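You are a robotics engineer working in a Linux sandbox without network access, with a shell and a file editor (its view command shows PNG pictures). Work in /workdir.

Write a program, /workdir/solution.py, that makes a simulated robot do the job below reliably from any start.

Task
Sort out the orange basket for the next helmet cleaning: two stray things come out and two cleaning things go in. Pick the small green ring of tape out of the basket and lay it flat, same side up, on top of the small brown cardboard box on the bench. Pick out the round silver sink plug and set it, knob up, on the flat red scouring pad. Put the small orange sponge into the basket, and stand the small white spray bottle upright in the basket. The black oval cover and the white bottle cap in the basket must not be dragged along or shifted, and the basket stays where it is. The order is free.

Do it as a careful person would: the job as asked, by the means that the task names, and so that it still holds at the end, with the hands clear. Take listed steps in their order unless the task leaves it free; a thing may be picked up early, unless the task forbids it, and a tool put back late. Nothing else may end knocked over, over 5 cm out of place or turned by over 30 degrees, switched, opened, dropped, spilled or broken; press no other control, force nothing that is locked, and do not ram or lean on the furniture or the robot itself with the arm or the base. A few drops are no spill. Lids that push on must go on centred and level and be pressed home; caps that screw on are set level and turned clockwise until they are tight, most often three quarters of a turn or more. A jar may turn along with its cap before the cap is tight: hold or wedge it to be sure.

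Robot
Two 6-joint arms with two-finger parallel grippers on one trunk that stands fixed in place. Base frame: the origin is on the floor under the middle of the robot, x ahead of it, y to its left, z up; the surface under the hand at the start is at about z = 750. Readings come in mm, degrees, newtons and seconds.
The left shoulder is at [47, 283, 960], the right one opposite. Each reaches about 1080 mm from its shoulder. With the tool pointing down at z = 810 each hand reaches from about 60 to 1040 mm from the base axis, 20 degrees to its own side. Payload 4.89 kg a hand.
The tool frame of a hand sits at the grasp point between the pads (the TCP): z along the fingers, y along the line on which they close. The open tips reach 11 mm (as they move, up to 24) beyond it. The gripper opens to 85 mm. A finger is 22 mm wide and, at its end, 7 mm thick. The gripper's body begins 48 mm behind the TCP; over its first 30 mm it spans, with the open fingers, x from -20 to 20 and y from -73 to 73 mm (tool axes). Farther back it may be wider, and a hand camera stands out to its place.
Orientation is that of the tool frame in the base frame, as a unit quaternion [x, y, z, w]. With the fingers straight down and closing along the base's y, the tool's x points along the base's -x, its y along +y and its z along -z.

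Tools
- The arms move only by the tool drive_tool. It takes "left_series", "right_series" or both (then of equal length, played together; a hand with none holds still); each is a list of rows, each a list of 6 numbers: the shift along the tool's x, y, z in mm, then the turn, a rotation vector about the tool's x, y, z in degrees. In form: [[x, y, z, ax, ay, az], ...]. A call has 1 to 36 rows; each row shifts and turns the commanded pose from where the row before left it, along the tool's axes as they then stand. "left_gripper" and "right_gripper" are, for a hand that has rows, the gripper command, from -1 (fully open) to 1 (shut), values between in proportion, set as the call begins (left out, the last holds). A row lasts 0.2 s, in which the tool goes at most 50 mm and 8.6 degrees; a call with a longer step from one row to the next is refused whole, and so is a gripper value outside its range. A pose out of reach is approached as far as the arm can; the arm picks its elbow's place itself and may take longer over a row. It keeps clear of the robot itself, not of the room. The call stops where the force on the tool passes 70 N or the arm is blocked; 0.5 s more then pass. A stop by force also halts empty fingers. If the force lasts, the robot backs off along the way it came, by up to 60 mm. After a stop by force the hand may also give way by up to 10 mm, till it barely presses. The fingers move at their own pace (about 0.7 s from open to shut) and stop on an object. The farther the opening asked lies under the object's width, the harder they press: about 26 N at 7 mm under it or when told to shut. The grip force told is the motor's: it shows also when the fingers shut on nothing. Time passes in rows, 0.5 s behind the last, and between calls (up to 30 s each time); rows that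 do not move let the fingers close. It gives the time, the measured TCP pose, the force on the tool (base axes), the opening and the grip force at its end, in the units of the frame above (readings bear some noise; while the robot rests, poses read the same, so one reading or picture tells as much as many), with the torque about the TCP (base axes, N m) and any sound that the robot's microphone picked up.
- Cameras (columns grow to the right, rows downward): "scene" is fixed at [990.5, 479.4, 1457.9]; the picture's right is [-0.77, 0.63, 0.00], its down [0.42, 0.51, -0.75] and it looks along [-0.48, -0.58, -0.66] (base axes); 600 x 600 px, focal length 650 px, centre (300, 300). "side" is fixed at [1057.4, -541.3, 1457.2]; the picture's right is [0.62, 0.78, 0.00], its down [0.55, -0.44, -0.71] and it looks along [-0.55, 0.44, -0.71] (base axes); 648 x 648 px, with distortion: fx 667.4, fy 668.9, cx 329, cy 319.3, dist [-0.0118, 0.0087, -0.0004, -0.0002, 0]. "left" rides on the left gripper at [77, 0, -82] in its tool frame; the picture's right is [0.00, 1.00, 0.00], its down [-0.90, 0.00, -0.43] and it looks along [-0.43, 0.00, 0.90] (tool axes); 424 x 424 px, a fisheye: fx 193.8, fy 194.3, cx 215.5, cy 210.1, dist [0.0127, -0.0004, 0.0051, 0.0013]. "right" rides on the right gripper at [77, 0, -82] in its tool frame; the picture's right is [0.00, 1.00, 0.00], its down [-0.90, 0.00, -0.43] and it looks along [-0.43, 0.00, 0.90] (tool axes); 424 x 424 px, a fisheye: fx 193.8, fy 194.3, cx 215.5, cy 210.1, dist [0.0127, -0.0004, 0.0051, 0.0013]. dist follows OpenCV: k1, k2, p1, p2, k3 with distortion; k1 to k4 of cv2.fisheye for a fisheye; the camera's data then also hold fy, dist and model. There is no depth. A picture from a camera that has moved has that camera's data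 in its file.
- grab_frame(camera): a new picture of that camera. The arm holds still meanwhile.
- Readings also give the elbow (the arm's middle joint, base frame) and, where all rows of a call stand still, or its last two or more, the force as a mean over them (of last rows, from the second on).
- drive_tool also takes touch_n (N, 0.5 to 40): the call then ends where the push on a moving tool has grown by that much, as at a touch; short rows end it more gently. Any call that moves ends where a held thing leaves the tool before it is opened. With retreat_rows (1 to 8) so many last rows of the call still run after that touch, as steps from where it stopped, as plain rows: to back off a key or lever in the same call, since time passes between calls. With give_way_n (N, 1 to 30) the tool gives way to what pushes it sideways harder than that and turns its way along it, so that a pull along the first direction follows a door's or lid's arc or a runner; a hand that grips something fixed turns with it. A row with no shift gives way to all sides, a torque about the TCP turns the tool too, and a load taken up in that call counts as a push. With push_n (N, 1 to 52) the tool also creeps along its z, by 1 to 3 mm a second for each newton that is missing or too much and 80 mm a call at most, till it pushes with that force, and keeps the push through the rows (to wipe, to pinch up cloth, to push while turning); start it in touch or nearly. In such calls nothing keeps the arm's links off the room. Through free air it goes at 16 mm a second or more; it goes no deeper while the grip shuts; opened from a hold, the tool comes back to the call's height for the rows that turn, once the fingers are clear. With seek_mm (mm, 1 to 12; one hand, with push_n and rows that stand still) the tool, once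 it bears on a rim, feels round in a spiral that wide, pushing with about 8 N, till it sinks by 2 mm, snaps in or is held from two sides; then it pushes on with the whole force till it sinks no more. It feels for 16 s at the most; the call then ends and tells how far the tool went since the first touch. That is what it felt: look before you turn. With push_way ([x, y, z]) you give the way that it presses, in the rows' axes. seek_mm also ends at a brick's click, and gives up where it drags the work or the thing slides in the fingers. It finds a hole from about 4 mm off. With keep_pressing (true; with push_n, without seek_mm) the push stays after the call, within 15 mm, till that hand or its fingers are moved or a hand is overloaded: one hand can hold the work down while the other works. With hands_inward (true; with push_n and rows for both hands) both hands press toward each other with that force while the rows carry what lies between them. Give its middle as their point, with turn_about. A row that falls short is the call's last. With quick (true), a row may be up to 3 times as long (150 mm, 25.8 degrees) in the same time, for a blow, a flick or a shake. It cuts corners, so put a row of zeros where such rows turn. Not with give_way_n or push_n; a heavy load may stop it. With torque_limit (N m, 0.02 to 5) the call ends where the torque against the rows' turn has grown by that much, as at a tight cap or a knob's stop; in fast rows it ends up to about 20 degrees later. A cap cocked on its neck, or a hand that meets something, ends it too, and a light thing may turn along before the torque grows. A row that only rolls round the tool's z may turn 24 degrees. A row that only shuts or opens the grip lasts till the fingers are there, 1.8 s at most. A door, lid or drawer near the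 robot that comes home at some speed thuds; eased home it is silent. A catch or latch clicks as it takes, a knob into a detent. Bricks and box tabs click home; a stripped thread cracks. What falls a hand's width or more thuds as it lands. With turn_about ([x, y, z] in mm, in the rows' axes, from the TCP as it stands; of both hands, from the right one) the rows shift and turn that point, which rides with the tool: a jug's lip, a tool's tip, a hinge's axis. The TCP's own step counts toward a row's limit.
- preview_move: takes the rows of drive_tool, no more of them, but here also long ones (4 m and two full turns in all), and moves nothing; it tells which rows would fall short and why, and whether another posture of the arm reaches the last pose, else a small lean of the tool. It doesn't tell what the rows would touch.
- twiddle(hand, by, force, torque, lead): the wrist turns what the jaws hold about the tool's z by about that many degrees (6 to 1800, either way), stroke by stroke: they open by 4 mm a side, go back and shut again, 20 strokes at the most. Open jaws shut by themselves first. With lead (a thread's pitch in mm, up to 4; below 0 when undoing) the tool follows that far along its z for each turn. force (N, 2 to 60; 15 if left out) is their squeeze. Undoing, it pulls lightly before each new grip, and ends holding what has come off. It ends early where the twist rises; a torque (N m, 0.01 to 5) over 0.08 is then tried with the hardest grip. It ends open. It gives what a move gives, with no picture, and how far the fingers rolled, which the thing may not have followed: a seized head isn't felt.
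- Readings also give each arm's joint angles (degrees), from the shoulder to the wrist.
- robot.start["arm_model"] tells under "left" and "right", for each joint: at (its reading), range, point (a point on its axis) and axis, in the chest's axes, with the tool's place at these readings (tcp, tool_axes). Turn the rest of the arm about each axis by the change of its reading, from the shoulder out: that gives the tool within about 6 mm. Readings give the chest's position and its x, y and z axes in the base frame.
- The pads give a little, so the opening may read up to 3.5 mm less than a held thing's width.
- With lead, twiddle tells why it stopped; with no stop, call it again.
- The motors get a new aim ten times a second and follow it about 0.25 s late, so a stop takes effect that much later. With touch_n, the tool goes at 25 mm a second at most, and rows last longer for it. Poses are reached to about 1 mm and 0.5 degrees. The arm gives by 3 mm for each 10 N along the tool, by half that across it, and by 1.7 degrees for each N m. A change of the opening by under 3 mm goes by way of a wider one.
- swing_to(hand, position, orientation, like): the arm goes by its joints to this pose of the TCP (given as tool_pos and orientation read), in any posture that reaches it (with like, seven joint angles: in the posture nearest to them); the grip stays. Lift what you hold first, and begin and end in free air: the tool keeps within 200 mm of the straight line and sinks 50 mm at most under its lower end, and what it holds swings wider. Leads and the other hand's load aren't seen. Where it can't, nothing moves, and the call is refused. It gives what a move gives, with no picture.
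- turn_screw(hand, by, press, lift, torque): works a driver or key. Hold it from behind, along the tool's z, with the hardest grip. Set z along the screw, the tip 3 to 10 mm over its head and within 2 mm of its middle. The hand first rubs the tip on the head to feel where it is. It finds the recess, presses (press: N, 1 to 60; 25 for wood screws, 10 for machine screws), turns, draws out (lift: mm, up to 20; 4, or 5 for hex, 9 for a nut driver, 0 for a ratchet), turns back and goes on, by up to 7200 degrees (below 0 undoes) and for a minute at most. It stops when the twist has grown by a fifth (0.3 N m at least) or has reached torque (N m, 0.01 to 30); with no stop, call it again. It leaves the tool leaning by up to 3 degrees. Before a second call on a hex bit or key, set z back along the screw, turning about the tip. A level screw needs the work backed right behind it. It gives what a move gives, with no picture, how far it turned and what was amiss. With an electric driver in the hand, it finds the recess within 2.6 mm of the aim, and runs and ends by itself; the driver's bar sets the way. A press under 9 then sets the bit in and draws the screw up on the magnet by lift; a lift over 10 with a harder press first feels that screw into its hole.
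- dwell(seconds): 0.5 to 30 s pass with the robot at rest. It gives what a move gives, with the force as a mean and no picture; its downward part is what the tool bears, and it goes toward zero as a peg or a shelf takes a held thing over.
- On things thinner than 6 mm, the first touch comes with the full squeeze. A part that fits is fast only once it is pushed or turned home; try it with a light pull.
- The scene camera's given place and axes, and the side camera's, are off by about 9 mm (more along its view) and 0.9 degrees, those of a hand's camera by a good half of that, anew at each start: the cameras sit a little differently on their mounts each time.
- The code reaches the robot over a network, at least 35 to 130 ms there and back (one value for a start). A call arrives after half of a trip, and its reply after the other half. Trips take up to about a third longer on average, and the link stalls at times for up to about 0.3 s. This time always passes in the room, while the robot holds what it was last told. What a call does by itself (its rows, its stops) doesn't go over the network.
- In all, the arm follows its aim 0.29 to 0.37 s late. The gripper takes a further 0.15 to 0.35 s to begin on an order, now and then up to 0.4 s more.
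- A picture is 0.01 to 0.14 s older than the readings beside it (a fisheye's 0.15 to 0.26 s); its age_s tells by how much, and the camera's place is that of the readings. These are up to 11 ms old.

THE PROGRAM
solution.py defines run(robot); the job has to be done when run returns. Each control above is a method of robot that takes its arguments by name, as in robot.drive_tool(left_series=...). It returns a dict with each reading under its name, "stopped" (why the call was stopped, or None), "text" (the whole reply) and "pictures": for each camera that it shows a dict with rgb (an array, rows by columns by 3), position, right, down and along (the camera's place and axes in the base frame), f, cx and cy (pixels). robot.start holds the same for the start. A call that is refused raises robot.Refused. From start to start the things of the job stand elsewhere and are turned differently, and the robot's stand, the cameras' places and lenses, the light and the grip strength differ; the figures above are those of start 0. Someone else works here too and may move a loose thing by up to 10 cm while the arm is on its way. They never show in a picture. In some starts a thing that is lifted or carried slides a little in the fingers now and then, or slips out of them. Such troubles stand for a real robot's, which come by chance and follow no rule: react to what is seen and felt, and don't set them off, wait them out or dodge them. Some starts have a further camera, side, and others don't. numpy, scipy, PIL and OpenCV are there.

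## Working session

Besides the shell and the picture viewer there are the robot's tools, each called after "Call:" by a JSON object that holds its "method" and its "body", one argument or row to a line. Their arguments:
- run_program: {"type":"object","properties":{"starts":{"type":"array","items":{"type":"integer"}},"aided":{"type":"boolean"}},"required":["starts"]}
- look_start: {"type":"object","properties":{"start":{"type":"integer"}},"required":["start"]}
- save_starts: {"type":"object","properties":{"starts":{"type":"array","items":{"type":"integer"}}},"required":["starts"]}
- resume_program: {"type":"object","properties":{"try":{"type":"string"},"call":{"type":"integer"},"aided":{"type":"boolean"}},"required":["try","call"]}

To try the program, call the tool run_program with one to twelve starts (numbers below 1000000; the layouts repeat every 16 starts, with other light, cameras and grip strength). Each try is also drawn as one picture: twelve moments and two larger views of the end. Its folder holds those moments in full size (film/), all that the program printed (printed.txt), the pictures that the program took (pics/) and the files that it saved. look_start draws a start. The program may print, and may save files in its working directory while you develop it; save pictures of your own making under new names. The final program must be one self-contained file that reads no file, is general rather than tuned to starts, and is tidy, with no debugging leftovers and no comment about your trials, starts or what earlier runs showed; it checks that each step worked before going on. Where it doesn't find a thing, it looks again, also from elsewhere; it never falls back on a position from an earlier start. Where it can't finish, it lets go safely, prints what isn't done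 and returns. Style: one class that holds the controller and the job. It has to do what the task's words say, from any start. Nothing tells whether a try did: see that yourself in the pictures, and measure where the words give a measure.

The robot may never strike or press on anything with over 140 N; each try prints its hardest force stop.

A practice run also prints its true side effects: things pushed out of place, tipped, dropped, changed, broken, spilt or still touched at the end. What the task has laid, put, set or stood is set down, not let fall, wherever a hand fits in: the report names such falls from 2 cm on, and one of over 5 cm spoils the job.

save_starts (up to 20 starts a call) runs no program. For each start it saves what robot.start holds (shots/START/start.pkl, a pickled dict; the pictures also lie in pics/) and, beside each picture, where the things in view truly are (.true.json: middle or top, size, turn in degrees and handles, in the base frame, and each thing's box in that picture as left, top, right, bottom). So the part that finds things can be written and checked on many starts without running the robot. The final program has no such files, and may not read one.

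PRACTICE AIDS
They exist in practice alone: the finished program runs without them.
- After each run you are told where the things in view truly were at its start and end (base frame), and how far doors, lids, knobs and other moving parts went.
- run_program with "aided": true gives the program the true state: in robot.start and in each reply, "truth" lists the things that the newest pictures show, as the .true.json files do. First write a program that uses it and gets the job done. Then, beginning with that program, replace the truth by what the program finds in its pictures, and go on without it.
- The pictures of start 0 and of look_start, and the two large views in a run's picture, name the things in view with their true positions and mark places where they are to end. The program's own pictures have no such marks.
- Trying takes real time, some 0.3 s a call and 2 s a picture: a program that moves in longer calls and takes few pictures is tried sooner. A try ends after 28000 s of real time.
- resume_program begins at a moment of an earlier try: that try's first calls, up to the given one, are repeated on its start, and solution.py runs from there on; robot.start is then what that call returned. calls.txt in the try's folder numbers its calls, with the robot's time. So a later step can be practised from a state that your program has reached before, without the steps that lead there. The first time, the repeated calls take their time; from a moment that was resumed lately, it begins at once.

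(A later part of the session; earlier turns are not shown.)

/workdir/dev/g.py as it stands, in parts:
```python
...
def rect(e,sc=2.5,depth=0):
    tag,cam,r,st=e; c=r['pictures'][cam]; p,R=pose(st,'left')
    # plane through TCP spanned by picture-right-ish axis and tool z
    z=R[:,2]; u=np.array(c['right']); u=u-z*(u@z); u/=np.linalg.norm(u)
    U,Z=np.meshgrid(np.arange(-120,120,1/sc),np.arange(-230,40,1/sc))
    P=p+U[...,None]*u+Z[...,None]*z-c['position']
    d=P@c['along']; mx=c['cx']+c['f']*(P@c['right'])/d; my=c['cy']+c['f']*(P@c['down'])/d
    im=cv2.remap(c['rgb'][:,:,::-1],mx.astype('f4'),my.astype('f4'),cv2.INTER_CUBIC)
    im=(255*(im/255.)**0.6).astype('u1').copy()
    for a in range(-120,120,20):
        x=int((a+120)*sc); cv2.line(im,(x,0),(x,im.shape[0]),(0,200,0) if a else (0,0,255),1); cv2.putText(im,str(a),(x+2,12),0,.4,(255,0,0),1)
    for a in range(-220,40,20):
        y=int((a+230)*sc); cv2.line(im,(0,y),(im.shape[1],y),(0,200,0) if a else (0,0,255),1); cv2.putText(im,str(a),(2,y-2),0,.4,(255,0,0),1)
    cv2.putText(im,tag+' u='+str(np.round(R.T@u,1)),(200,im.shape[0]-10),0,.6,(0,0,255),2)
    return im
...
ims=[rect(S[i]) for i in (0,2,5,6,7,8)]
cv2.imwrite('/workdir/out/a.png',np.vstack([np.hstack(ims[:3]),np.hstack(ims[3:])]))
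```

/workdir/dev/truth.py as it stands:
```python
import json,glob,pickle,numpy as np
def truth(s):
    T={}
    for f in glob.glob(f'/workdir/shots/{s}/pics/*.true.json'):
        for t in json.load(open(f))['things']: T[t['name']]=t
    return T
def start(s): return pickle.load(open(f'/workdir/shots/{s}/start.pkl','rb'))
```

Call:
{"method": "run_program", "body": {
  "starts": [1,2,8,12],
  "aided": true
}}

```text
start 1: the program ran to its end; ended at 84 s after 64 calls; force stops 0; side effects: none; picture: runs/003_start1/film.png
truly, at the start (base frame, mm): insulating tape middle [621.0, -98.0, 763.0], turned -162.0 degrees; pivot kit box middle [791.0, -386.0, 770.0], turned 28.0 degrees; plug middle [515.0, -142.0, 767.0], turned -162.0 degrees; scouring pad middle [524.0, -496.0, 755.0], turned 86.0 degrees; orange applicator sponge middle [570.0, 200.0, 762.0]; basket top [593.0, -107.0, 754.0], turned -72.0 degrees; small white spray bottle middle [866.0, 14.0, 816.0], turned 33.0 degrees; spare pivot cover middle [686.0, -76.0, 758.0], turned -71.0 degrees; yellow oil bottle cap middle [573.0, -129.0, 763.0], turned -162.0 degrees; orange basket middle [593.0, -107.0, 815.0], turned -72.0 degrees; spray button middle [866.0, 14.0, 894.0], slid to -0.0 (shut 0.0, open 5.0); grey helmet visor middle [888.0, 243.0, 860.0], turned to -0.0 degrees (shut 0.0, open 75.0)
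truly, at the end (base frame, mm): insulating tape middle [621.0, -98.0, 763.0], turned -162.0 degrees; pivot kit box middle [791.0, -386.0, 770.0], turned 28.0 degrees; plug middle [515.0, -142.0, 767.0], turned -162.0 degrees; scouring pad middle [524.0, -496.0, 755.0], turned 86.0 degrees; orange applicator sponge middle [570.0, 200.0, 762.0]; basket top [593.0, -107.0, 754.0], turned -72.0 degrees; small white spray bottle middle [866.0, 14.0, 816.0], turned 33.0 degrees; spare pivot cover middle [686.0, -76.0, 758.0], turned -71.0 degrees; yellow oil bottle cap middle [573.0, -129.0, 763.0], turned -162.0 degrees
truly, parts that move: spray button slides from 0 (shut) to 5 (open) mm: -0 at the start, -0 to -0 on the way, -0 at the end; grey helmet visor turns from 0 (shut) to 75 (open) degrees: -0 at the start, -0 to -0 on the way, -0 at the end; white helmet visor turns from 0 (shut) to 75 (open) degrees: -0 at the start, -0 to -0 on the way, -0 at the end; grey helmet right vent slider slides from 0 (shut) to 9 (open) mm: -0 at the start, -0 to -0 on the way, -0 at the end
] None [] t 35.1 gap 85.1 0.0 F [0.0, 0.2, 0.1] q [-7.4, 46.0, 0.0, 38.7, 84.8, 89.7, -7.2]
right go [ 868. -386.  918.] err [-0.8 -0.8 -0.2] [0.23 0.   0.23] None [] t 37.7 gap 85.1 0.0 F [0.0, -0.7, 0.0] q [-7.1, 47.7, 0.0, 55.0, 102.8, 90.2, -7.0]
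right go [ 601. -496. 1048.] err [ 0.6 -0.9 -0.9] [ 0.23  0.11 -0.46] None [] t 41.3 gap 85.1 0.0 F [0.5, -0.6, 0.9] q [-22.1, 6.8, 0.0, 97.0, 103.7, 90.2, -22.5]
right go [ 601. -496.  918.] err [2.1 0.9 0. ] [-0.23 -0.11  0.11] None [] t 43.9 gap 85.1 0.0 F [0.4, 0.7, -0.2] q [-22.1, 13.9, 0.0, 108.9, 122.9, 89.8, -22.0]
right go [ 603. -495. 1130.] err [0.4 2.3 1.1] [-0.   -0.11 -0.  ] None [] t 46.9 gap 85.1 0.1 F [0.1, 0.3, -0.7] q [-21.9, 5.3, 0.0, 86.2, 91.6, 89.8, -21.7]
right go [ 400 -480 1130] err [-1.3 -2.4 -0.7] [-0.11  0.    0.11] None [] t 48.8 gap 85.1 0.0 F [1.3, -0.1, -1.1] q [-33.4, -24.2, 0.0, 110.7, 86.5, 89.9, -33.3]
left go [ 539. -161. 1018.] err [ 1.1 -2.7 -0.3] [-0.04  0.11 -0.03] None [] t 53.2 gap 85.2 0.0 F [0.0, 0.8, -0.4] q [40.4, 36.6, 0.0, 59.4, 96.1, 90.1, -94.6]
left go [ 667. -127. 1048.] err [-0.1  1.9 -0.7] [0.   0.   0.17] None [] t 58.2 gap 85.2 0.0 F [-0.2, 0.3, -0.4] q [32.5, 47.9, 0.0, 35.6, 83.5, 90.0, 17.3]
left go [ 573.  -33. 1018.] err [ 0.4 -0.6  1.7] [-0.39 -0.13 -0.21] None [] t 63.4 gap 85.2 0.0 F [-0.8, -0.4, 0.4] q [30.1, 26.4, 0.0, 75.1, 101.2, 89.8, 135.3]
left go [663. -74. 958.] err [-0.2  0.3  0.6] [ 0.05 -0.22  0.04] None [] t 67.6 gap 85.2 0.0 F [0.6, 0.5, -0.8] q [29.5, 41.8, 0.0, 59.5, 101.4, 90.2, 54.6]
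left go [ 943.   14. 1048.] err [-127.2  -38.8  -42.1] [  0.34  -0.23 -11.36] None [] t 70.4 gap 85.2 0.0 F [-0.1, 0.1, -0.4] q [21.7, 68.7, 0.0, 1.5, 70.6, 89.8, 33.0]
left go [ 773.   14. 1008.] err [ 0.5 -1.7  1. ] [ 0.23  0.   -0.23] None [] t 72.9 gap 85.2 0.1 F [0.1, -0.5, 0.2] q [20.3, 48.6, 0.0, 40.0, 88.6, 89.8, 20.5]
left go [ 647.  200. 1048.] err [ 1.7  0.6 -1.9] [-0.34  0.    0.34] None [] t 76.1 gap 85.2 0.1 F [0.5, 0.3, -0.6] q [8.2, 17.8, 0.0, 83.5, 101.2, 90.3, 7.9]
left go [ 477.  200. 1008.] err [-1.1 -0.7  0.4] [ 0.11  0.   -0.11] None [] t 78.8 gap 85.2 0.0 F [-0.7, -0.9, -0.9] q [11.4, -2.3, 0.0, 112.3, 110.0, 89.9, 11.5]
left go [ 476.  199. 1130.] err [-0.1  0.1 -0.1] [0. 0. 0.] None [] t 81.4 gap 85.2 0.0 F [-0.7, -0.7, 0.4] q [11.4, -5.5, 0.0, 97.1, 91.5, 89.9, 11.5]
left go [ 400  480 1130] err [0.6 1.2 1.5] [ 0.   -0.11  0.  ] None [] t 83.7 gap 85.2 0.1 F [0.2, 0.2, -0.3] q [-33.0, -24.0, 0.0, 110.3, 86.5, 90.0, -32.9]

start 2: the program ran to its end; ended at 87 s after 64 calls; force stops 0; side effects: none; picture: runs/003_start2/film.png
truly, at the start (base frame, mm): insulating tape middle [551.0, 101.0, 763.0], turned -180.0 degrees; pivot kit box middle [531.0, -197.0, 770.0], turned 61.0 degrees; plug middle [436.0, 92.0, 767.0], turned -180.0 degrees; scouring pad middle [471.0, -418.0, 754.0], turned -128.0 degrees; orange applicator sponge middle [470.0, 250.0, 762.0]; basket top [521.0, 101.0, 754.0], turned -90.0 degrees; small white spray bottle middle [585.0, 263.0, 816.0], turned -180.0 degrees; spare pivot cover middle [619.0, 101.0, 758.0], turned -89.0 degrees; yellow oil bottle cap middle [495.0, 86.0, 763.0], turned -180.0 degrees; spray button middle [585.0, 263.0, 894.0], slid to -0.0 (shut 0.0, open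 5.0); grey helmet middle [788.0, 378.0, 879.0], turned 0.0 degrees; grey helmet visor middle [788.0, 293.0, 860.0], turned to -0.0 degrees (shut 0.0, open 75.0); paper cup middle [814.0, -77.0, 778.0], turned -90.0 degrees; yellow polishing cloth middle [849.0, -217.0, 754.0], its own corners [[768.0, -175.0, 753.0], [797.0, -179.0, 753.0], [928.0, -214.0, 757.0], [905.0, -163.0, 758.0]], 59% lying open; white helmet visor middle [946.0, -86.0, 850.0], turned to -0.0 degrees (shut 0.0, open 75.0); orange basket middle [521.0, 101.0, 815.0], turned -90.0 degrees
truly, at the end (base frame, mm): insulating tape middle [551.0, 101.0, 763.0], turned -180.0 degrees; pivot kit box middle [531.0, -197.0, 770.0], turned 61.0 degrees; plug middle [436.0, 92.0, 767.0], turned -180.0 degrees; scouring pad middle [471.0, -418.0, 754.0], turned -128.0 degrees; orange applicator sponge middle [470.0, 250.0, 762.0]; basket top [521.0, 101.0, 754.0], turned -90.0 degrees; small white spray bottle middle [585.0, 263.0, 816.0], turned -180.0 degrees; spare pivot cover middle [619.0, 101.0, 758.0], turned -89.0 degrees; yellow oil bottle cap middle [495.0, 86.0, 763.0], turned -180.0 degrees; spray button middle [585.0, 263.0, 894.0], slid to -0.0 (shut 0.0, open 5.0)
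truly, parts that move: spray button slides from 0 (shut) to 5 (open) mm: -0 at the start, -0 to -0 on the way, -0 at the end; grey helmet visor turns from 0 (shut) to 75 (open) degrees: -0 at the start, -0 to -0 on the way, -0 at the end; white helmet visor turns from 0 (shut) to 75 (open) degrees: -0 at the start, -0 to -0 on the way, -0 at the end; grey helmet right vent slider slides from 0 (shut) to 9 (open) mm: -0 at the start, -0 to -0 on the way, -0 at the end
  0.23 -0.11] None [] t 36.3 gap 85.1 0.1 F [0.5, 0.1, -1.2] q [8.9, 12.8, 0.0, 89.3, 101.9, 90.1, 8.8]
right go [ 608. -197.  918.] err [-1.   3.3 -4.3] [ 0.11 -0.34  0.34] None [] t 39.1 gap 85.1 0.0 F [0.2, 0.1, 0.0] q [9.5, 19.5, 0.0, 102.1, 121.8, 90.2, 9.7]
right go [ 548. -418. 1048.] err [-1.9  0.1  4.1] [-0.23  0.11  0.23] None [] t 42.5 gap 85.1 0.0 F [-0.1, 0.7, -0.4] q [-15.9, -1.9, 0.0, 105.2, 103.2, 89.8, -15.6]
right go [ 548. -418.  918.] err [ 2.2 -2.1  0.1] [ 0.11  0.   -0.23] None [] t 45.2 gap 85.1 0.1 F [0.5, 0.3, -0.7] q [-15.8, 6.6, 0.0, 117.9, 124.6, 90.1, -16.1]
right go [ 550. -420. 1130.] err [-3.7  1.3 -1.1] [ 0.   -0.11  0.  ] None [] t 48.4 gap 85.1 0.0 F [-0.2, 0.7, 0.4] q [-15.8, -3.3, 0.0, 95.2, 92.0, 90.1, -16.0]
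right go [ 400 -480 1130] err [ 2.2 -1.7 -1.5] [ 0.11 -0.11 -0.23] None [] t 50.2 gap 85.1 0.1 F [-0.2, -0.4, -0.2] q [-32.9, -23.7, 0.0, 110.6, 87.0, 90.0, -33.1]
left go [ 467.   47. 1018.] err [-1.7 -2.7  1.8] [0.32 0.13 0.08] None [] t 54.5 gap 85.2 0.0 F [-0.4, 0.0, 0.4] q [28.9, 8.6, 0.0, 98.9, 107.2, 90.1, -106.2]
left go [ 595.   81. 1048.] err [1.3 0.5 0.7] [ 0.23 -0.03 -0.07] None [] t 59.7 gap 85.2 0.0 F [1.3, -0.2, 0.0] q [19.9, 18.5, 0.0, 82.1, 100.6, 89.8, 5.0]
left go [ 501.  175. 1018.] err [ 0.  -0.6  0.5] [ 0.23  0.11 -0.21] None [] t 65.1 gap 85.2 0.0 F [-0.4, 0.3, 0.3] q [13.7, 1.8, 0.0, 106.7, 108.9, 90.0, 118.9]
left go [591. 134. 958.] err [-0.6 -0.2 -1.2] [-0.14  0.09  0.04] None [] t 69.5 gap 85.2 0.1 F [0.9, 0.0, 0.5] q [15.6, 18.2, 0.0, 96.6, 114.6, 90.0, 40.5]
left go [ 662.  263. 1048.] err [-0.3 -0.2 -1.8] [0.34 0.   0.11] None [] t 72.7 gap 85.2 0.1 F [0.1, 0.1, -0.5] q [2.1, 16.8, 0.0, 84.7, 101.5, 89.7, 2.0]
left go [ 492.  263. 1008.] err [ 0.2 -1.1  0.8] [-0.34 -0.11 -0.34] None [] t 75.7 gap 85.2 0.0 F [1.0, -0.7, 0.1] q [3.4, -3.8, 0.0, 113.7, 109.9, 90.3, 3.7]
left go [ 547.  250. 1048.] err [0.2 0.2 0.2] [0.34 0.11 0.23] None [] t 78.2 gap 85.2 0.1 F [-0.9, 0.4, -0.1] q [4.0, 2.4, 0.0, 101.5, 103.9, 89.7, 3.8]
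left go [ 377.  250. 1008.] err [ 1.2  2.1 -2.6] [-0.11  0.23 -0.23] None [] t 81.2 gap 85.2 0.1 F [1.3, 0.3, -0.7] q [6.0, -19.3, 0.0, 126.1, 106.6, 90.1, 6.3]
left go [ 378.  252. 1130.] err [-0.9 -0.3  0.8] [0. 0. 0.] None [] t 84.0 gap 85.2 0.1 F [-0.1, -0.5, -0.6] q [6.1, -21.8, 0.0, 109.1, 87.1, 90.1, 6.4]
left go [ 400  480 1130] err [-0.3 -0.7  1.1] [ 0.   -0.23  0.23] None [] t 86.2 gap 85.2 0.1 F [0.1, 0.1, 0.7] q [-32.9, -24.2, 0.0, 110.5, 86.5, 89.8, -33.1]

start 8: the program ran to its end; ended at 84 s after 64 calls; force stops 0; side effects: none; picture: runs/003_start8/film.png
truly, at the start (base frame, mm): insulating tape middle [607.0, 24.0, 763.0], turned 37.0 degrees; pivot kit box middle [759.0, -304.0, 770.0], turned 120.0 degrees; plug middle [694.0, 99.0, 767.0], turned 37.0 degrees; scouring pad middle [576.0, -367.0, 755.0], turned 46.0 degrees; orange applicator sponge middle [520.0, 250.0, 762.0]; basket top [631.0, 42.0, 754.0], turned 127.0 degrees; small white spray bottle middle [672.0, 388.0, 816.0], turned 171.0 degrees; spare pivot cover middle [552.0, -16.0, 758.0], turned 127.0 degrees; yellow oil bottle cap middle [643.0, 69.0, 763.0], turned 37.0 degrees; spray button middle [672.0, 388.0, 894.0], slid to -0.0 (shut 0.0, open 5.0); orange basket middle [631.0, 42.0, 815.0], turned 127.0 degrees; grey helmet right vent slider middle [784.0, 481.0, 957.0], slid to -0.0 (shut 0.0, open 9.0); grey helmet visor middle [838.0, 293.0, 860.0], turned to -0.0 degrees (shut 0.0, open 75.0); grey helmet middle [838.0, 378.0, 879.0], turned 0.0 degrees; grey helmet left vent slider middle [892.0, 481.0, 957.0], slid to -0.0 (shut 0.0, open 9.0); paper cup middle [864.0, -77.0, 778.0], turned -90.0 degrees
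truly, at the end (base frame, mm): insulating tape middle [607.0, 24.0, 763.0], turned 37.0 degrees; pivot kit box middle [759.0, -304.0, 770.0], turned 120.0 degrees; plug middle [694.0, 99.0, 767.0], turned 37.0 degrees; scouring pad middle [576.0, -367.0, 755.0], turned 46.0 degrees; orange applicator sponge middle [520.0, 250.0, 762.0]; basket top [631.0, 42.0, 754.0], turned 127.0 degrees; small white spray bottle middle [672.0, 388.0, 816.0], turned 171.0 degrees; spare pivot cover middle [552.0, -16.0, 758.0], turned 127.0 degrees; yellow oil bottle cap middle [643.0, 69.0, 763.0], turned 37.0 degrees; spray button middle [672.0, 388.0, 894.0], slid to -0.0 (shut 0.0, open 5.0); grey helmet right vent slider middle [784.0, 481.0, 957.0], slid to -0.0 (shut 0.0, open 9.0)
truly, parts that move: spray button slides from 0 (shut) to 5 (open) mm: -0 at the start, -0 to -0 on the way, -0 at the end; grey helmet right vent slider slides from 0 (shut) to 9 (open) mm: -0 at the start, -0 to -0 on the way, -0 at the end; grey helmet visor turns from 0 (shut) to 75 (open) degrees: -0 at the start, -0 to -0 on the way, -0 at the end; grey helmet left vent slider slides from 0 (shut) to 9 (open) mm: -0 at the start, -0 to -0 on the way, -0 at the end; white helmet visor turns from 0 (shut) to 75 (open) degrees: -0 at the start, -0 to -0 on the way, -0 at the end; white helmet right vent slider slides from 0 (shut) to 9 (open) mm: -0 at the start, -0 to -0 on the way, -0 at the end; red helmet visor turns from 0 (shut) to 75 (open) degrees: 39.6 at the start, 39.6 to 39.6 on the way, 39.6 at the end
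 [-0.34  0.11  0.11] None [] t 35.4 gap 85.2 0.1 F [-0.6, -0.2, -0.2] q [-1.4, 41.8, 0.0, 46.3, 87.9, 89.7, -1.3]
right go [ 836. -304.  918.] err [-2.  -1.2 -1.5] [ 0.   -0.23  0.  ] None [] t 38.0 gap 85.2 0.1 F [0.9, 0.4, -0.5] q [-1.4, 43.7, 0.0, 62.5, 106.3, 90.0, -1.4]
right go [ 653. -367. 1048.] err [0.5 1.4 1.2] [0.23 0.   0.57] None [] t 41.2 gap 85.2 0.0 F [-0.8, -0.8, -0.5] q [-7.7, 13.3, 0.0, 88.9, 102.2, 90.2, -7.2]
right go [ 653. -367.  918.] err [-1.5  0.9  0.3] [-0.23 -0.11 -0.46] None [] t 43.8 gap 85.2 0.0 F [-0.3, -0.3, 0.1] q [-7.9, 19.5, 0.0, 101.3, 120.8, 89.8, -8.4]
right go [ 652. -366. 1130.] err [ 1.2 -0.8  2.1] [0. 0. 0.] None [] t 46.8 gap 85.2 0.0 F [1.0, 0.3, 0.4] q [-7.9, 11.8, 0.0, 78.5, 90.4, 89.9, -8.5]
right go [ 400 -480 1130] err [-0.7  0.  -0.1] [-0.23  0.11  0.46] None [] t 49.0 gap 85.2 0.1 F [-0.3, -0.2, -0.4] q [-33.0, -24.1, 0.0, 110.6, 86.3, 89.9, -32.6]
left go [ 577.  -12. 1018.] err [-3.   0.6 -2.7] [0.06 0.15 0.23] None [] t 53.3 gap 85.2 0.0 F [-0.1, 0.6, -0.4] q [28.6, 24.5, 0.0, 78.7, 103.2, 90.2, -106.6]
left go [ 705.   22. 1048.] err [1.5 1.4 1. ] [ 0.14  0.21 -0.18] None [] t 58.5 gap 85.2 0.0 F [0.2, 0.0, 0.3] q [21.3, 37.0, 0.0, 54.2, 90.9, 89.9, 6.4]
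left go [ 611.  116. 1018.] err [-0.8 -0.8 -1.5] [-0.02  0.16 -0.11] None [] t 63.5 gap 85.2 0.0 F [0.8, 0.7, -0.8] q [16.6, 18.7, 0.0, 86.6, 105.4, 89.9, 121.7]
left go [701.  75. 958.] err [ 0.  -0.7  0.7] [0.   0.   0.04] None [] t 67.5 gap 85.2 0.0 F [-0.5, 0.4, -0.3] q [17.8, 34.3, 0.0, 72.0, 106.4, 90.1, 42.9]
left go [ 749.  388. 1048.] err [0.8 0.6 0.6] [-0.23 -0.23  0.  ] None [] t 71.1 gap 85.2 0.0 F [-0.4, 0.2, 0.5] q [-8.5, 26.2, 0.0, 71.3, 97.7, 90.1, -8.5]
left go [ 579.  388. 1008.] err [-1.2  1.9  1.4] [0.23 0.23 0.  ] None [] t 73.9 gap 85.2 0.1 F [-0.8, -0.6, 1.1] q [-11.7, 4.4, 0.0, 105.3, 109.5, 89.9, -11.7]
left go [ 597.  250. 1048.] err [ 0.4 -0.6 -1.1] [-0.23 -0.23 -0.11] None [] t 76.7 gap 85.2 0.0 F [0.7, -0.5, -0.1] q [4.0, 8.9, 0.0, 94.5, 103.6, 90.3, 4.0]
left go [ 427.  250. 1008.] err [-2.7  0.7 -1.4] [0.23 0.23 0.34] None [] t 79.5 gap 85.2 0.1 F [0.2, 0.0, 0.1] q [5.3, -12.5, 0.0, 121.2, 108.6, 89.8, 4.9]
left go [ 424.  251. 1130.] err [-0.3 -0.3 -0.1] [ 0.   -0.   -0.11] None [] t 82.1 gap 85.2 0.1 F [-0.4, 0.0, -0.5] q [5.4, -15.4, 0.0, 105.0, 89.5, 89.8, 4.9]
left go [ 400  480 1130] err [0.4 0.4 1.2] [-0.11 -0.11  0.  ] None [] t 84.2 gap 85.2 0.0 F [0.0, 0.3, -0.4] q [-32.9, -24.0, 0.0, 110.4, 86.5, 90.0, -32.9]

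start 12: the program ran to its end; ended at 89 s after 64 calls; force stops 0; side effects: none; picture: runs/003_start12/film.png
truly, at the start (base frame, mm): insulating tape middle [534.0, -191.0, 763.0], turned 37.0 degrees; pivot kit box middle [714.0, -403.0, 770.0], turned 117.0 degrees; plug middle [621.0, -115.0, 767.0], turned 37.0 degrees; scouring pad middle [511.0, -412.0, 755.0], turned -3.0 degrees; orange applicator sponge middle [470.0, 250.0, 762.0]; basket top [558.0, -173.0, 754.0], turned 127.0 degrees; small white spray bottle middle [594.0, 424.0, 816.0], turned 130.0 degrees; spare pivot cover middle [480.0, -232.0, 758.0], turned 128.0 degrees; yellow oil bottle cap middle [570.0, -146.0, 763.0], turned 37.0 degrees; grey helmet visor middle [788.0, 293.0, 860.0], turned to -0.0 degrees (shut 0.0, open 75.0); spray button middle [594.0, 424.0, 894.0], slid to -0.0 (shut 0.0, open 5.0); grey helmet middle [788.0, 378.0, 879.0], turned 0.0 degrees; grey helmet right vent slider middle [734.0, 481.0, 957.0], slid to -0.0 (shut 0.0, open 9.0); grey buffing cloth middle [867.0, -404.0, 759.0], its own corners [[820.0, -288.0, 758.0], [898.0, -506.0, 767.0], [829.0, -482.0, 761.0], [911.0, -271.0, 774.0]], 50% lying open; orange basket middle [558.0, -173.0, 815.0], turned 127.0 degrees; yellow polishing cloth middle [849.0, -217.0, 754.0], its own corners [[768.0, -175.0, 753.0], [797.0, -179.0, 753.0], [928.0, -214.0, 757.0], [905.0, -163.0, 758.0]], 59% lying open
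truly, at the end (base frame, mm): insulating tape middle [534.0, -191.0, 763.0], turned 37.0 degrees; pivot kit box middle [714.0, -403.0, 770.0], turned 117.0 degrees; plug middle [621.0, -115.0, 767.0], turned 37.0 degrees; scouring pad middle [511.0, -412.0, 755.0], turned -3.0 degrees; orange applicator sponge middle [470.0, 250.0, 762.0]; basket top [558.0, -173.0, 754.0], turned 127.0 degrees; small white spray bottle middle [594.0, 424.0, 816.0], turned 130.0 degrees; spare pivot cover middle [480.0, -232.0, 758.0], turned 128.0 degrees; yellow oil bottle cap middle [570.0, -146.0, 763.0], turned 37.0 degrees; spray button middle [594.0, 424.0, 894.0], slid to -0.0 (shut 0.0, open 5.0); grey helmet right vent slider middle [734.0, 481.0, 957.0], slid to -0.0 (shut 0.0, open 9.0)
truly, parts that move: grey helmet visor turns from 0 (shut) to 75 (open) degrees: -0 at the start, -0 to -0 on the way, -0 at the end; spray button slides from 0 (shut) to 5 (open) mm: -0 at the start, -0 to -0 on the way, -0 at the end; grey helmet right vent slider slides from 0 (shut) to 9 (open) mm: -0 at the start, -0 to -0 on the way, -0 at the end; grey helmet left vent slider slides from 0 (shut) to 9 (open) mm: -0 at the start, -0 to -0 on the way, -0 at the end; white helmet visor turns from 0 (shut) to 75 (open) degrees: -0 at the start, -0 to -0 on the way, -0 at the end; white helmet left vent slider slides from 0 (shut) to 9 (open) mm: -0 at the start, -0 to -0 on the way, -0 at the end; red helmet visor turns from 0 (shut) to 75 (open) degrees: 39.6 at the start, 39.6 to 39.6 on the way, 39.6 at the end
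None [] t 36.6 gap 85.0 0.1 F [0.4, 0.2, -0.5] q [-9.2, 32.4, 0.0, 61.2, 93.6, 90.1, -9.0]
right go [ 791. -403.  918.] err [-0.2 -0.2 -1.8] [0.11 0.   0.11] None [] t 39.4 gap 85.0 0.0 F [-0.4, 1.0, 0.6] q [-9.2, 36.7, 0.0, 74.7, 111.3, 90.1, -9.1]
right go [ 588. -412. 1048.] err [-0.3 -0.9 -2.8] [ 0.11 -0.11 -0.23] None [] t 43.0 gap 85.0 0.0 F [0.1, -0.2, -0.2] q [-13.9, 4.1, 0.0, 100.2, 104.4, 90.1, -14.1]
right go [ 588. -412.  918.] err [0.3 0.8 2.4] [ 0.11 -0.11  0.11] None [] t 45.8 gap 85.0 0.0 F [0.6, 0.1, -0.1] q [-13.7, 11.2, 0.0, 112.0, 123.3, 90.1, -13.6]
right go [ 588. -411. 1130.] err [-0.5 -1.1 -0.6] [0. 0. 0.] None [] t 49.1 gap 85.0 0.0 F [-0.3, 0.2, 0.7] q [-13.8, 2.5, 0.0, 89.4, 92.0, 90.1, -13.7]
right go [ 400 -480 1130] err [ 1.5 -0.3  1.6] [-0.23  0.11  0.11] None [] t 51.1 gap 85.0 0.0 F [-0.1, 0.9, 1.1] q [-32.8, -23.7, 0.0, 110.0, 86.2, 89.9, -32.7]
left go [ 504. -227. 1018.] err [-3.   2.5  3. ] [-0.06 -0.15  0.23] None [] t 55.4 gap 85.3 0.1 F [0.2, 0.3, -0.2] q [45.7, 40.8, 0.0, 52.0, 92.9, 89.9, -89.4]
left go [ 632. -193. 1048.] err [ 1.2 -1.8 -2. ] [-0.14 -0.21  0.06] None [] t 60.8 gap 85.3 0.0 F [0.9, -0.5, 0.1] q [37.9, 54.5, 0.0, 23.5, 78.1, 90.1, 22.9]
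left go [ 538.  -99. 1018.] err [-0.5  1.2  0.5] [-0.09  0.07  0.21] None [] t 66.2 gap 85.3 0.0 F [-0.7, -0.2, 0.0] q [36.3, 28.9, 0.0, 71.6, 100.6, 89.9, 141.1]
left go [ 628. -140.  958.] err [ 1.5 -0.4  0.1] [-0.34 -0.07 -0.18] None [] t 70.4 gap 85.3 0.0 F [-0.7, 0.3, 0.5] q [35.0, 45.2, 0.0, 53.5, 98.5, 90.2, 60.2]
left go [ 671.  424. 1048.] err [ 0.2  2.  -2.4] [ 0.34 -0.23  0.  ] None [] t 75.2 gap 85.3 0.1 F [0.2, 0.2, 0.0] q [-13.4, 15.3, 0.0, 86.8, 102.2, 89.6, -13.4]
left go [ 501.  424. 1008.] err [-2.  -0.6  2.5] [-0.11  0.23  0.  ] None [] t 78.2 gap 85.3 0.1 F [0.4, 0.7, -0.5] q [-18.1, -7.0, 0.0, 116.1, 109.0, 90.1, -18.1]
left go [ 547.  250. 1048.] err [ 0.8 -1.1 -2.2] [-0.11  0.11 -0.11] None [] t 81.4 gap 85.3 0.0 F [1.0, -0.6, -0.4] q [4.3, 2.7, 0.0, 101.6, 104.2, 90.1, 4.4]
left go [ 377.  250. 1008.] err [-1.   0.5  0.9] [ 0.   -0.11 -0.11] None [] t 84.4 gap 85.3 0.1 F [-0.5, 0.0, 0.5] q [6.3, -19.9, 0.0, 126.0, 106.2, 90.0, 6.4]
left go [ 376.  250. 1130.] err [-0.4  1.2 -0.4] [ 0.   -0.11  0.  ] None [] t 87.3 gap 85.3 0.1 F [-1.1, -0.1, 0.2] q [6.1, -22.1, 0.0, 109.5, 87.5, 90.0, 6.2]
left go [ 400  480 1130] err [1.  0.3 1.6] [0.23 0.23 0.46] None [] t 89.4 gap 85.3 0.0 F [-0.3, -0.1, 0.5] q [-32.8, -23.7, 0.0, 110.0, 86.1, 90.0, -33.3]
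```

```bash
cd /workdir/dev; cat > mont.py <<'E'
import pickle,cv2,numpy as np,sys
def sheet(ims,cols,n=None):
    n=n or max(i.shape[0] for i in ims)
    ims=[cv2.resize(i,(n,n),interpolation=cv2.INTER_AREA if i.shape[0]>n else cv2.INTER_CUBIC) if i.shape[:2]!=(n,n) else i for i in ims]
    while len(ims)%cols: ims.append(np.zeros_like(ims[0]))
    return np.vstack([np.hstack(ims[i:i+cols]) for i in range(0,len(ims),cols)])
def lab(im,t):
    im=np.ascontiguousarray(im).copy(); cv2.putText(im,str(t),(3,14),0,.5,(0,255,255),1); return im
if __name__=='__main__':
    L=pickle.load(open(f'/workdir/runs/{sys.argv[1]}/log.pkl','rb'))
    cv2.imwrite('/workdir/out/a.png',sheet([lab(e[2]['pictures'][e[1]]['rgb'][:,:,::-1],f'{i} {e[1]} {e[0]}') for i,e in enumerate(L)],5,400))
E
python3 mont.py 003_start8
```

```text
(no output)
```

View /workdir/out/a.png

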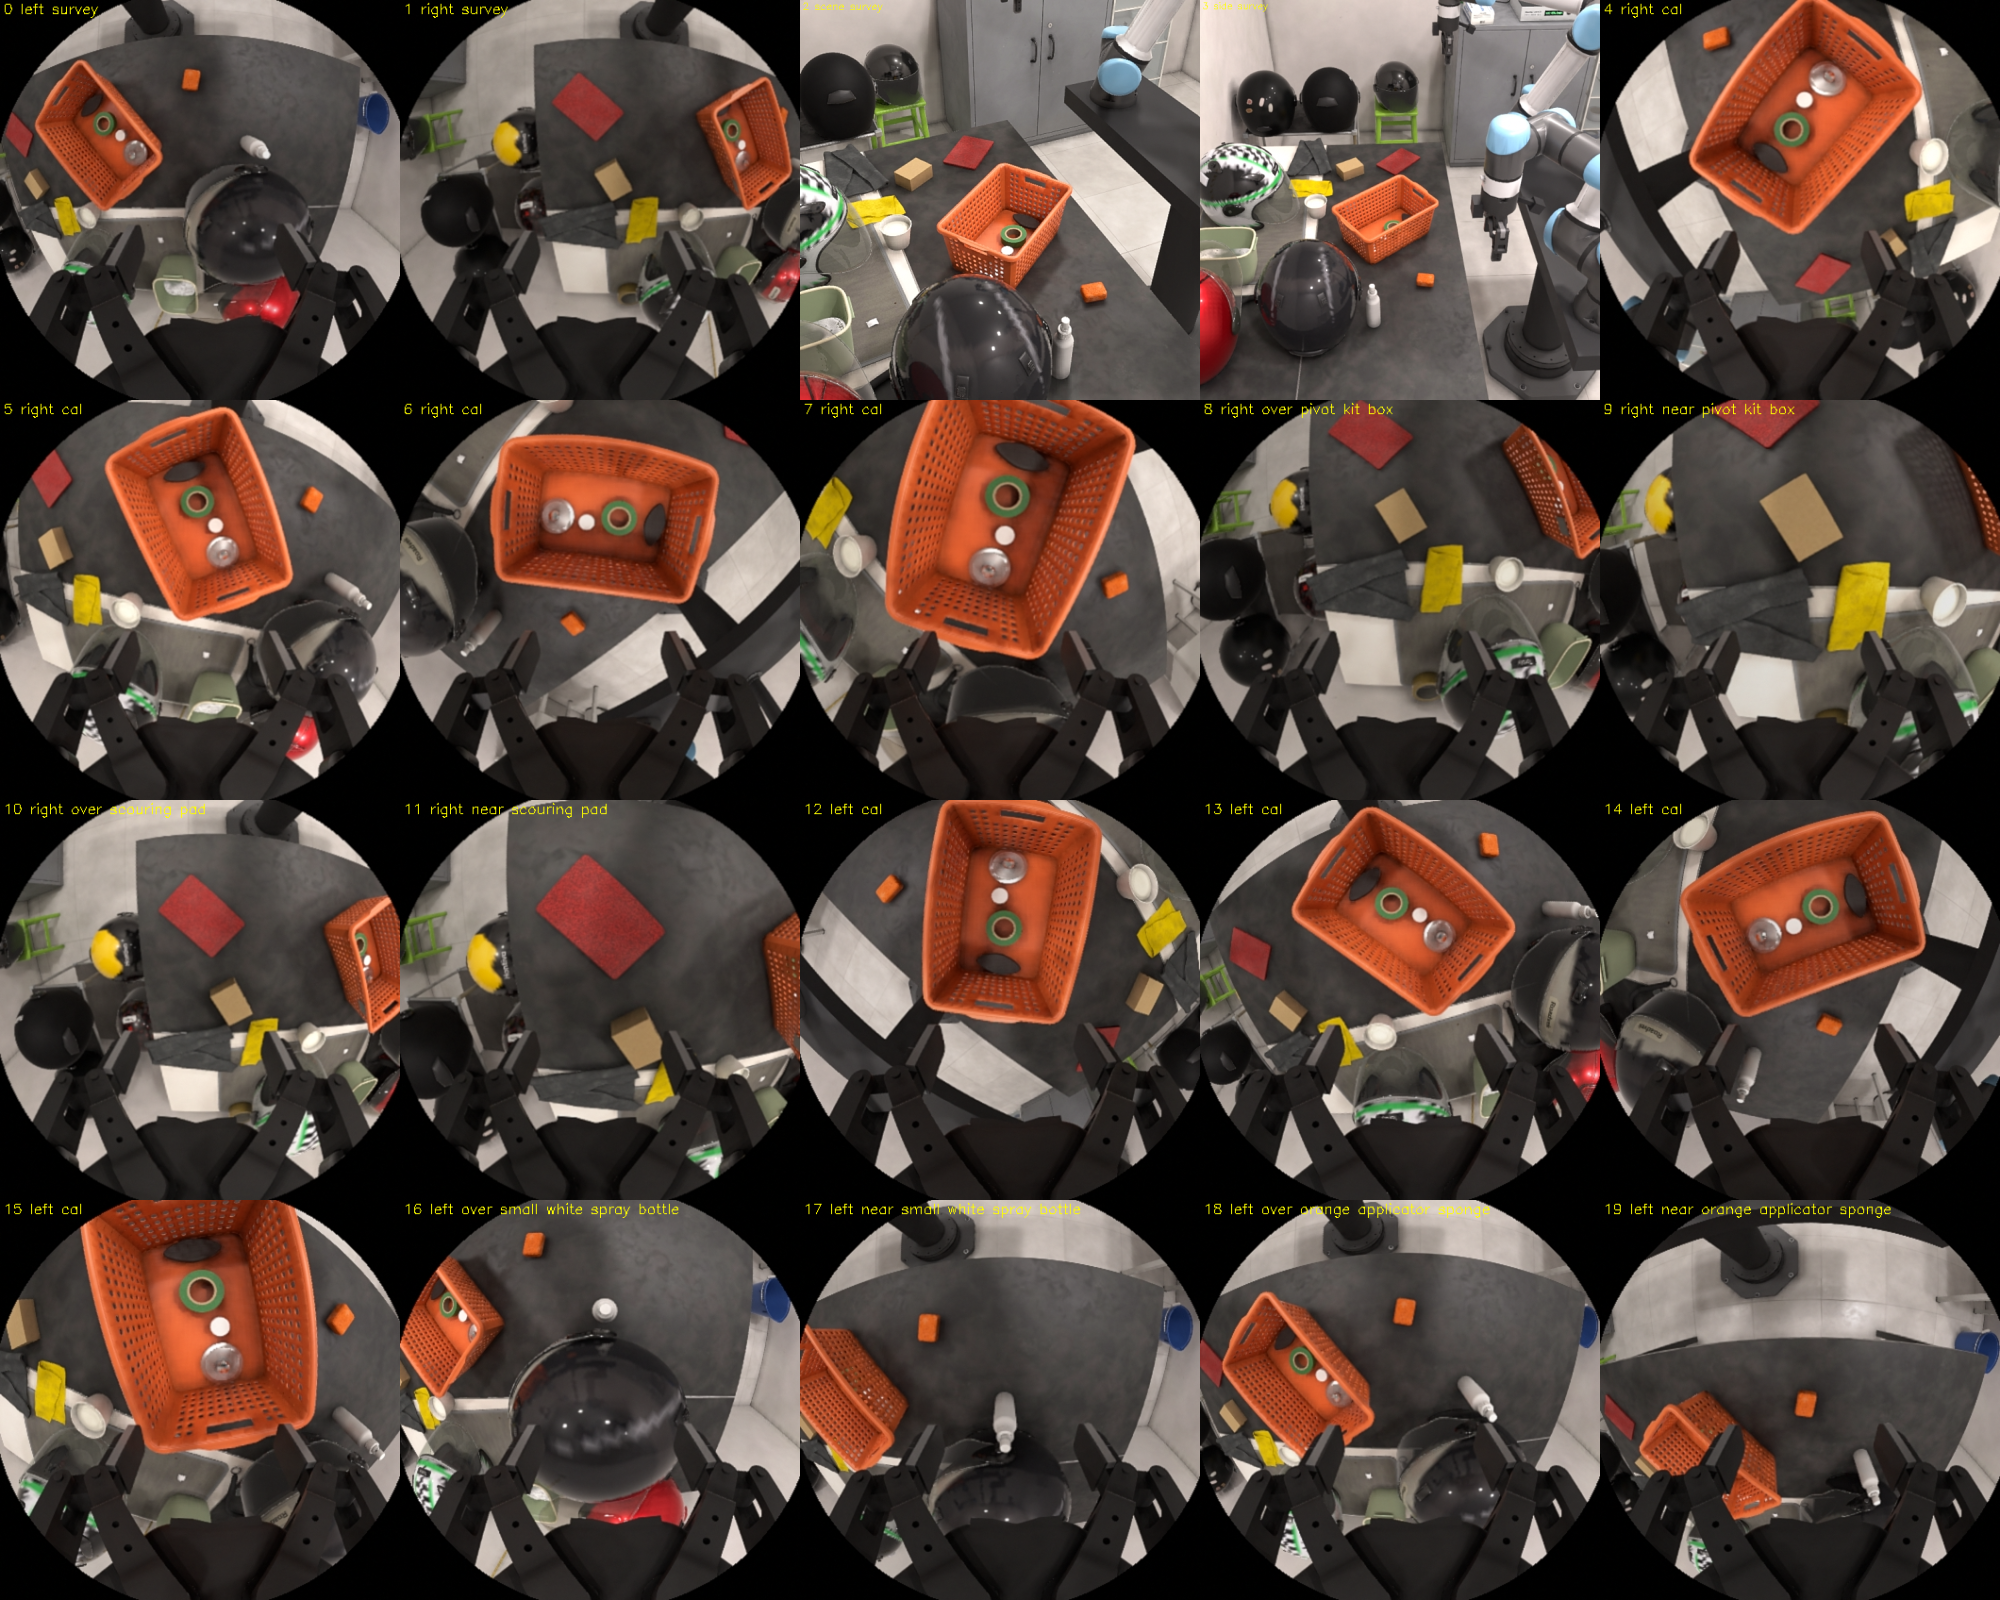

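```bash
cd /workdir/dev; cat > cam.py <<'E'
import numpy as np,cv2
from scipy.spatial.transform import Rotation as Rot
def proj(c,P,m=np.zeros(6)):
    R=np.c_[c['right'],c['down'],c['along']]
    p=c['position']+R@m[:3]; R=R@Rot.from_rotvec(np.radians(m[3:])).as_matrix()
    q=(np.asarray(P,float)-p)@R
    x,y,z=q[...,0],q[...,1],q[...,2]
    if c.get('model')=='fisheye':
        r=np.hypot(x,y)+1e-9; t=np.arctan2(r,z); k=c['dist']; s=t*(1+k[0]*t**2+k[1]*t**4+k[2]*t**6+k[3]*t**8)/r
        a,b=x*s,y*s
    else:
        a,b=x/z,y/z
        if 'dist' in c:
            k1,k2,p1,p2,k3=c['dist']; r=a*a+b*b; s=1+k1*r+k2*r*r+k3*r**3
            a,b=a*s+2*p1*a*b+p2*(r+2*a*a),b*s+p1*(r+2*b*b)+2*p2*a*b
    return np.stack([c['cx']+c['f']*a,c['cy']+c.get('fy',c['f'])*b],-1)
def rect(c,centre,yaw,z,half,sc,m=np.zeros(6)):
    U,V=np.meshgrid(np.arange(-half[0],half[0],1/sc),np.arange(-half[1],half[1],1/sc))
    a=np.radians(yaw)
    P=np.stack([centre[0]+U*np.cos(a)+V*np.sin(a),centre[1]+U*np.sin(a)-V*np.cos(a),U*0+z],-1)
    uv=proj(c,P,m).astype('f4')
    return cv2.remap(np.ascontiguousarray(c['rgb'][:,:,::-1]),uv[...,0],uv[...,1],cv2.INTER_CUBIC)
E
cat > col.py <<'E'
from truth import *
from cam import *
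import collections
D=collections.defaultdict(list)
for s in range(20):
    S=start(s)
    for cam,c in S['pictures'].items():
        rgb=c['rgb'].astype('f4')
        mx=rgb.max(2);mn=rgb.min(2); g=(mx>30)&(mx<235)&(mx-mn<0.2*mx)
        w=np.median(rgb[g]/rgb[g].mean(1,keepdims=True),0); 
        D['wb'].append(w*100)
        hsv=cv2.cvtColor(cv2.GaussianBlur(rgb/w,(0,0),0.8)/255,cv2.COLOR_RGB2HSV)
        for t in json.load(open(f'../shots/{s}/pics/000_{cam}.true.json'))['things']:
            if 'box' not in t: continue
            n=t['name']; 
            if n not in('insulating tape','pivot kit box','plug','scouring pad','orange applicator sponge','small white spray bottle','spare pivot cover','yellow oil bottle cap','orange basket','yellow polishing cloth'): continue
            P=np.array(t['centre']); 
            if 'foot_top_z' in t and 'bottle' not in n[-7:]: P[2]=t['foot_top_z'][1]
            if 'tape' in n: P[0]+=25
            if n=='plug': P[0]+=20;P[2]=763
            if n=='orange basket': a=np.radians(t['yaw']);P[:2]-=45*np.array([np.cos(a),np.sin(a)]);P[2]=754
            u,v=proj(c,P).round().astype(int)
            if 0<=u<rgb.shape[1] and 0<=v<rgb.shape[0]:
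                h=hsv[v,u]*[1,100,100]; h[0]=(h[0]+60)%360-60; D[n].append(h)
        for P in ([650,-150,750],[500,480,750],[650,550,750],[450,-350,750]):
            u,v=proj(c,P).round().astype(int)
            if 0<=u<rgb.shape[1] and 0<=v<rgb.shape[0]: D['bench'].append(hsv[v,u]*[1,100,100])
for n,v in D.items(): print(n,len(v),*[np.round(np.percentile(np.array(v)[:,k],[3,15,50,85,97])).astype(int) for k in range(3)])
E
python3 col.py
python3 - <<'E'
import pickle,cv2
from cam import *
from truth import *
L=pickle.load(open('/workdir/runs/003_start8/log.pkl','rb'))
b=truth(8)['basket']
e=L[6]; c=e[2]['pictures'][e[1]]
a=rect(c,b['top'],b['yaw'],878,(120,170),3)
for k in range(-120,121,20): cv2.line(a,(int((k+120)*3),0),(int((k+120)*3),15),(0,255,0),1)
for k in range(-160,161,20): cv2.line(a,(0,int((k+170)*3)),(15,int((k+170)*3)),(0,255,0),1)
e=L[7]; c=e[2]['pictures'][e[1]]
b2=rect(c,b['top'],b['yaw'],760,(120,170),3)
cv2.imwrite('../out/a.png',np.hstack([a,b2]))
E
```

```text
wb 80 [ 99 101 104 106 109] [ 99  99 100 101 102] [ 91  93  96  98 100]
insulating tape 80 [ 11  17  63 112 121] [24 30 44 70 81] [19 30 39 50 64]
pivot kit box 76 [35 36 37 38 39] [36 37 39 40 41] [42 47 56 63 71]
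plug 79 [  8  11  16  17 219] [ 3 16 56 75 82] [30 34 45 67 90]
scouring pad 74 [ 0  0  1  1 16] [61 62 64 67 80] [34 41 47 58 69]
orange applicator sponge 66 [16 21 21 22 24] [71 79 82 84 89] [26 59 73 83 93]
small white spray bottle 67 [ -7  10  26 207 244] [ 0  1  3 11 37] [24 36 49 66 77]
spare pivot cover 79 [ -3   8  14  17 156] [ 4 15 41 69 80] [11 16 24 63 82]
yellow oil bottle cap 74 [-27  -2  11  16 160] [ 2  3  7 63 76] [27 49 78 88 96]
orange basket 76 [11 14 16 17 40] [47 60 73 80 84] [30 41 57 68 81]
bench 227 [  1  15 150 247 353] [ 1  1  3 75 83] [13 19 27 51 70]
yellow polishing cloth 43 [29 51 53 53 53] [22 92 96 97 98] [22 56 64 72 79]
```

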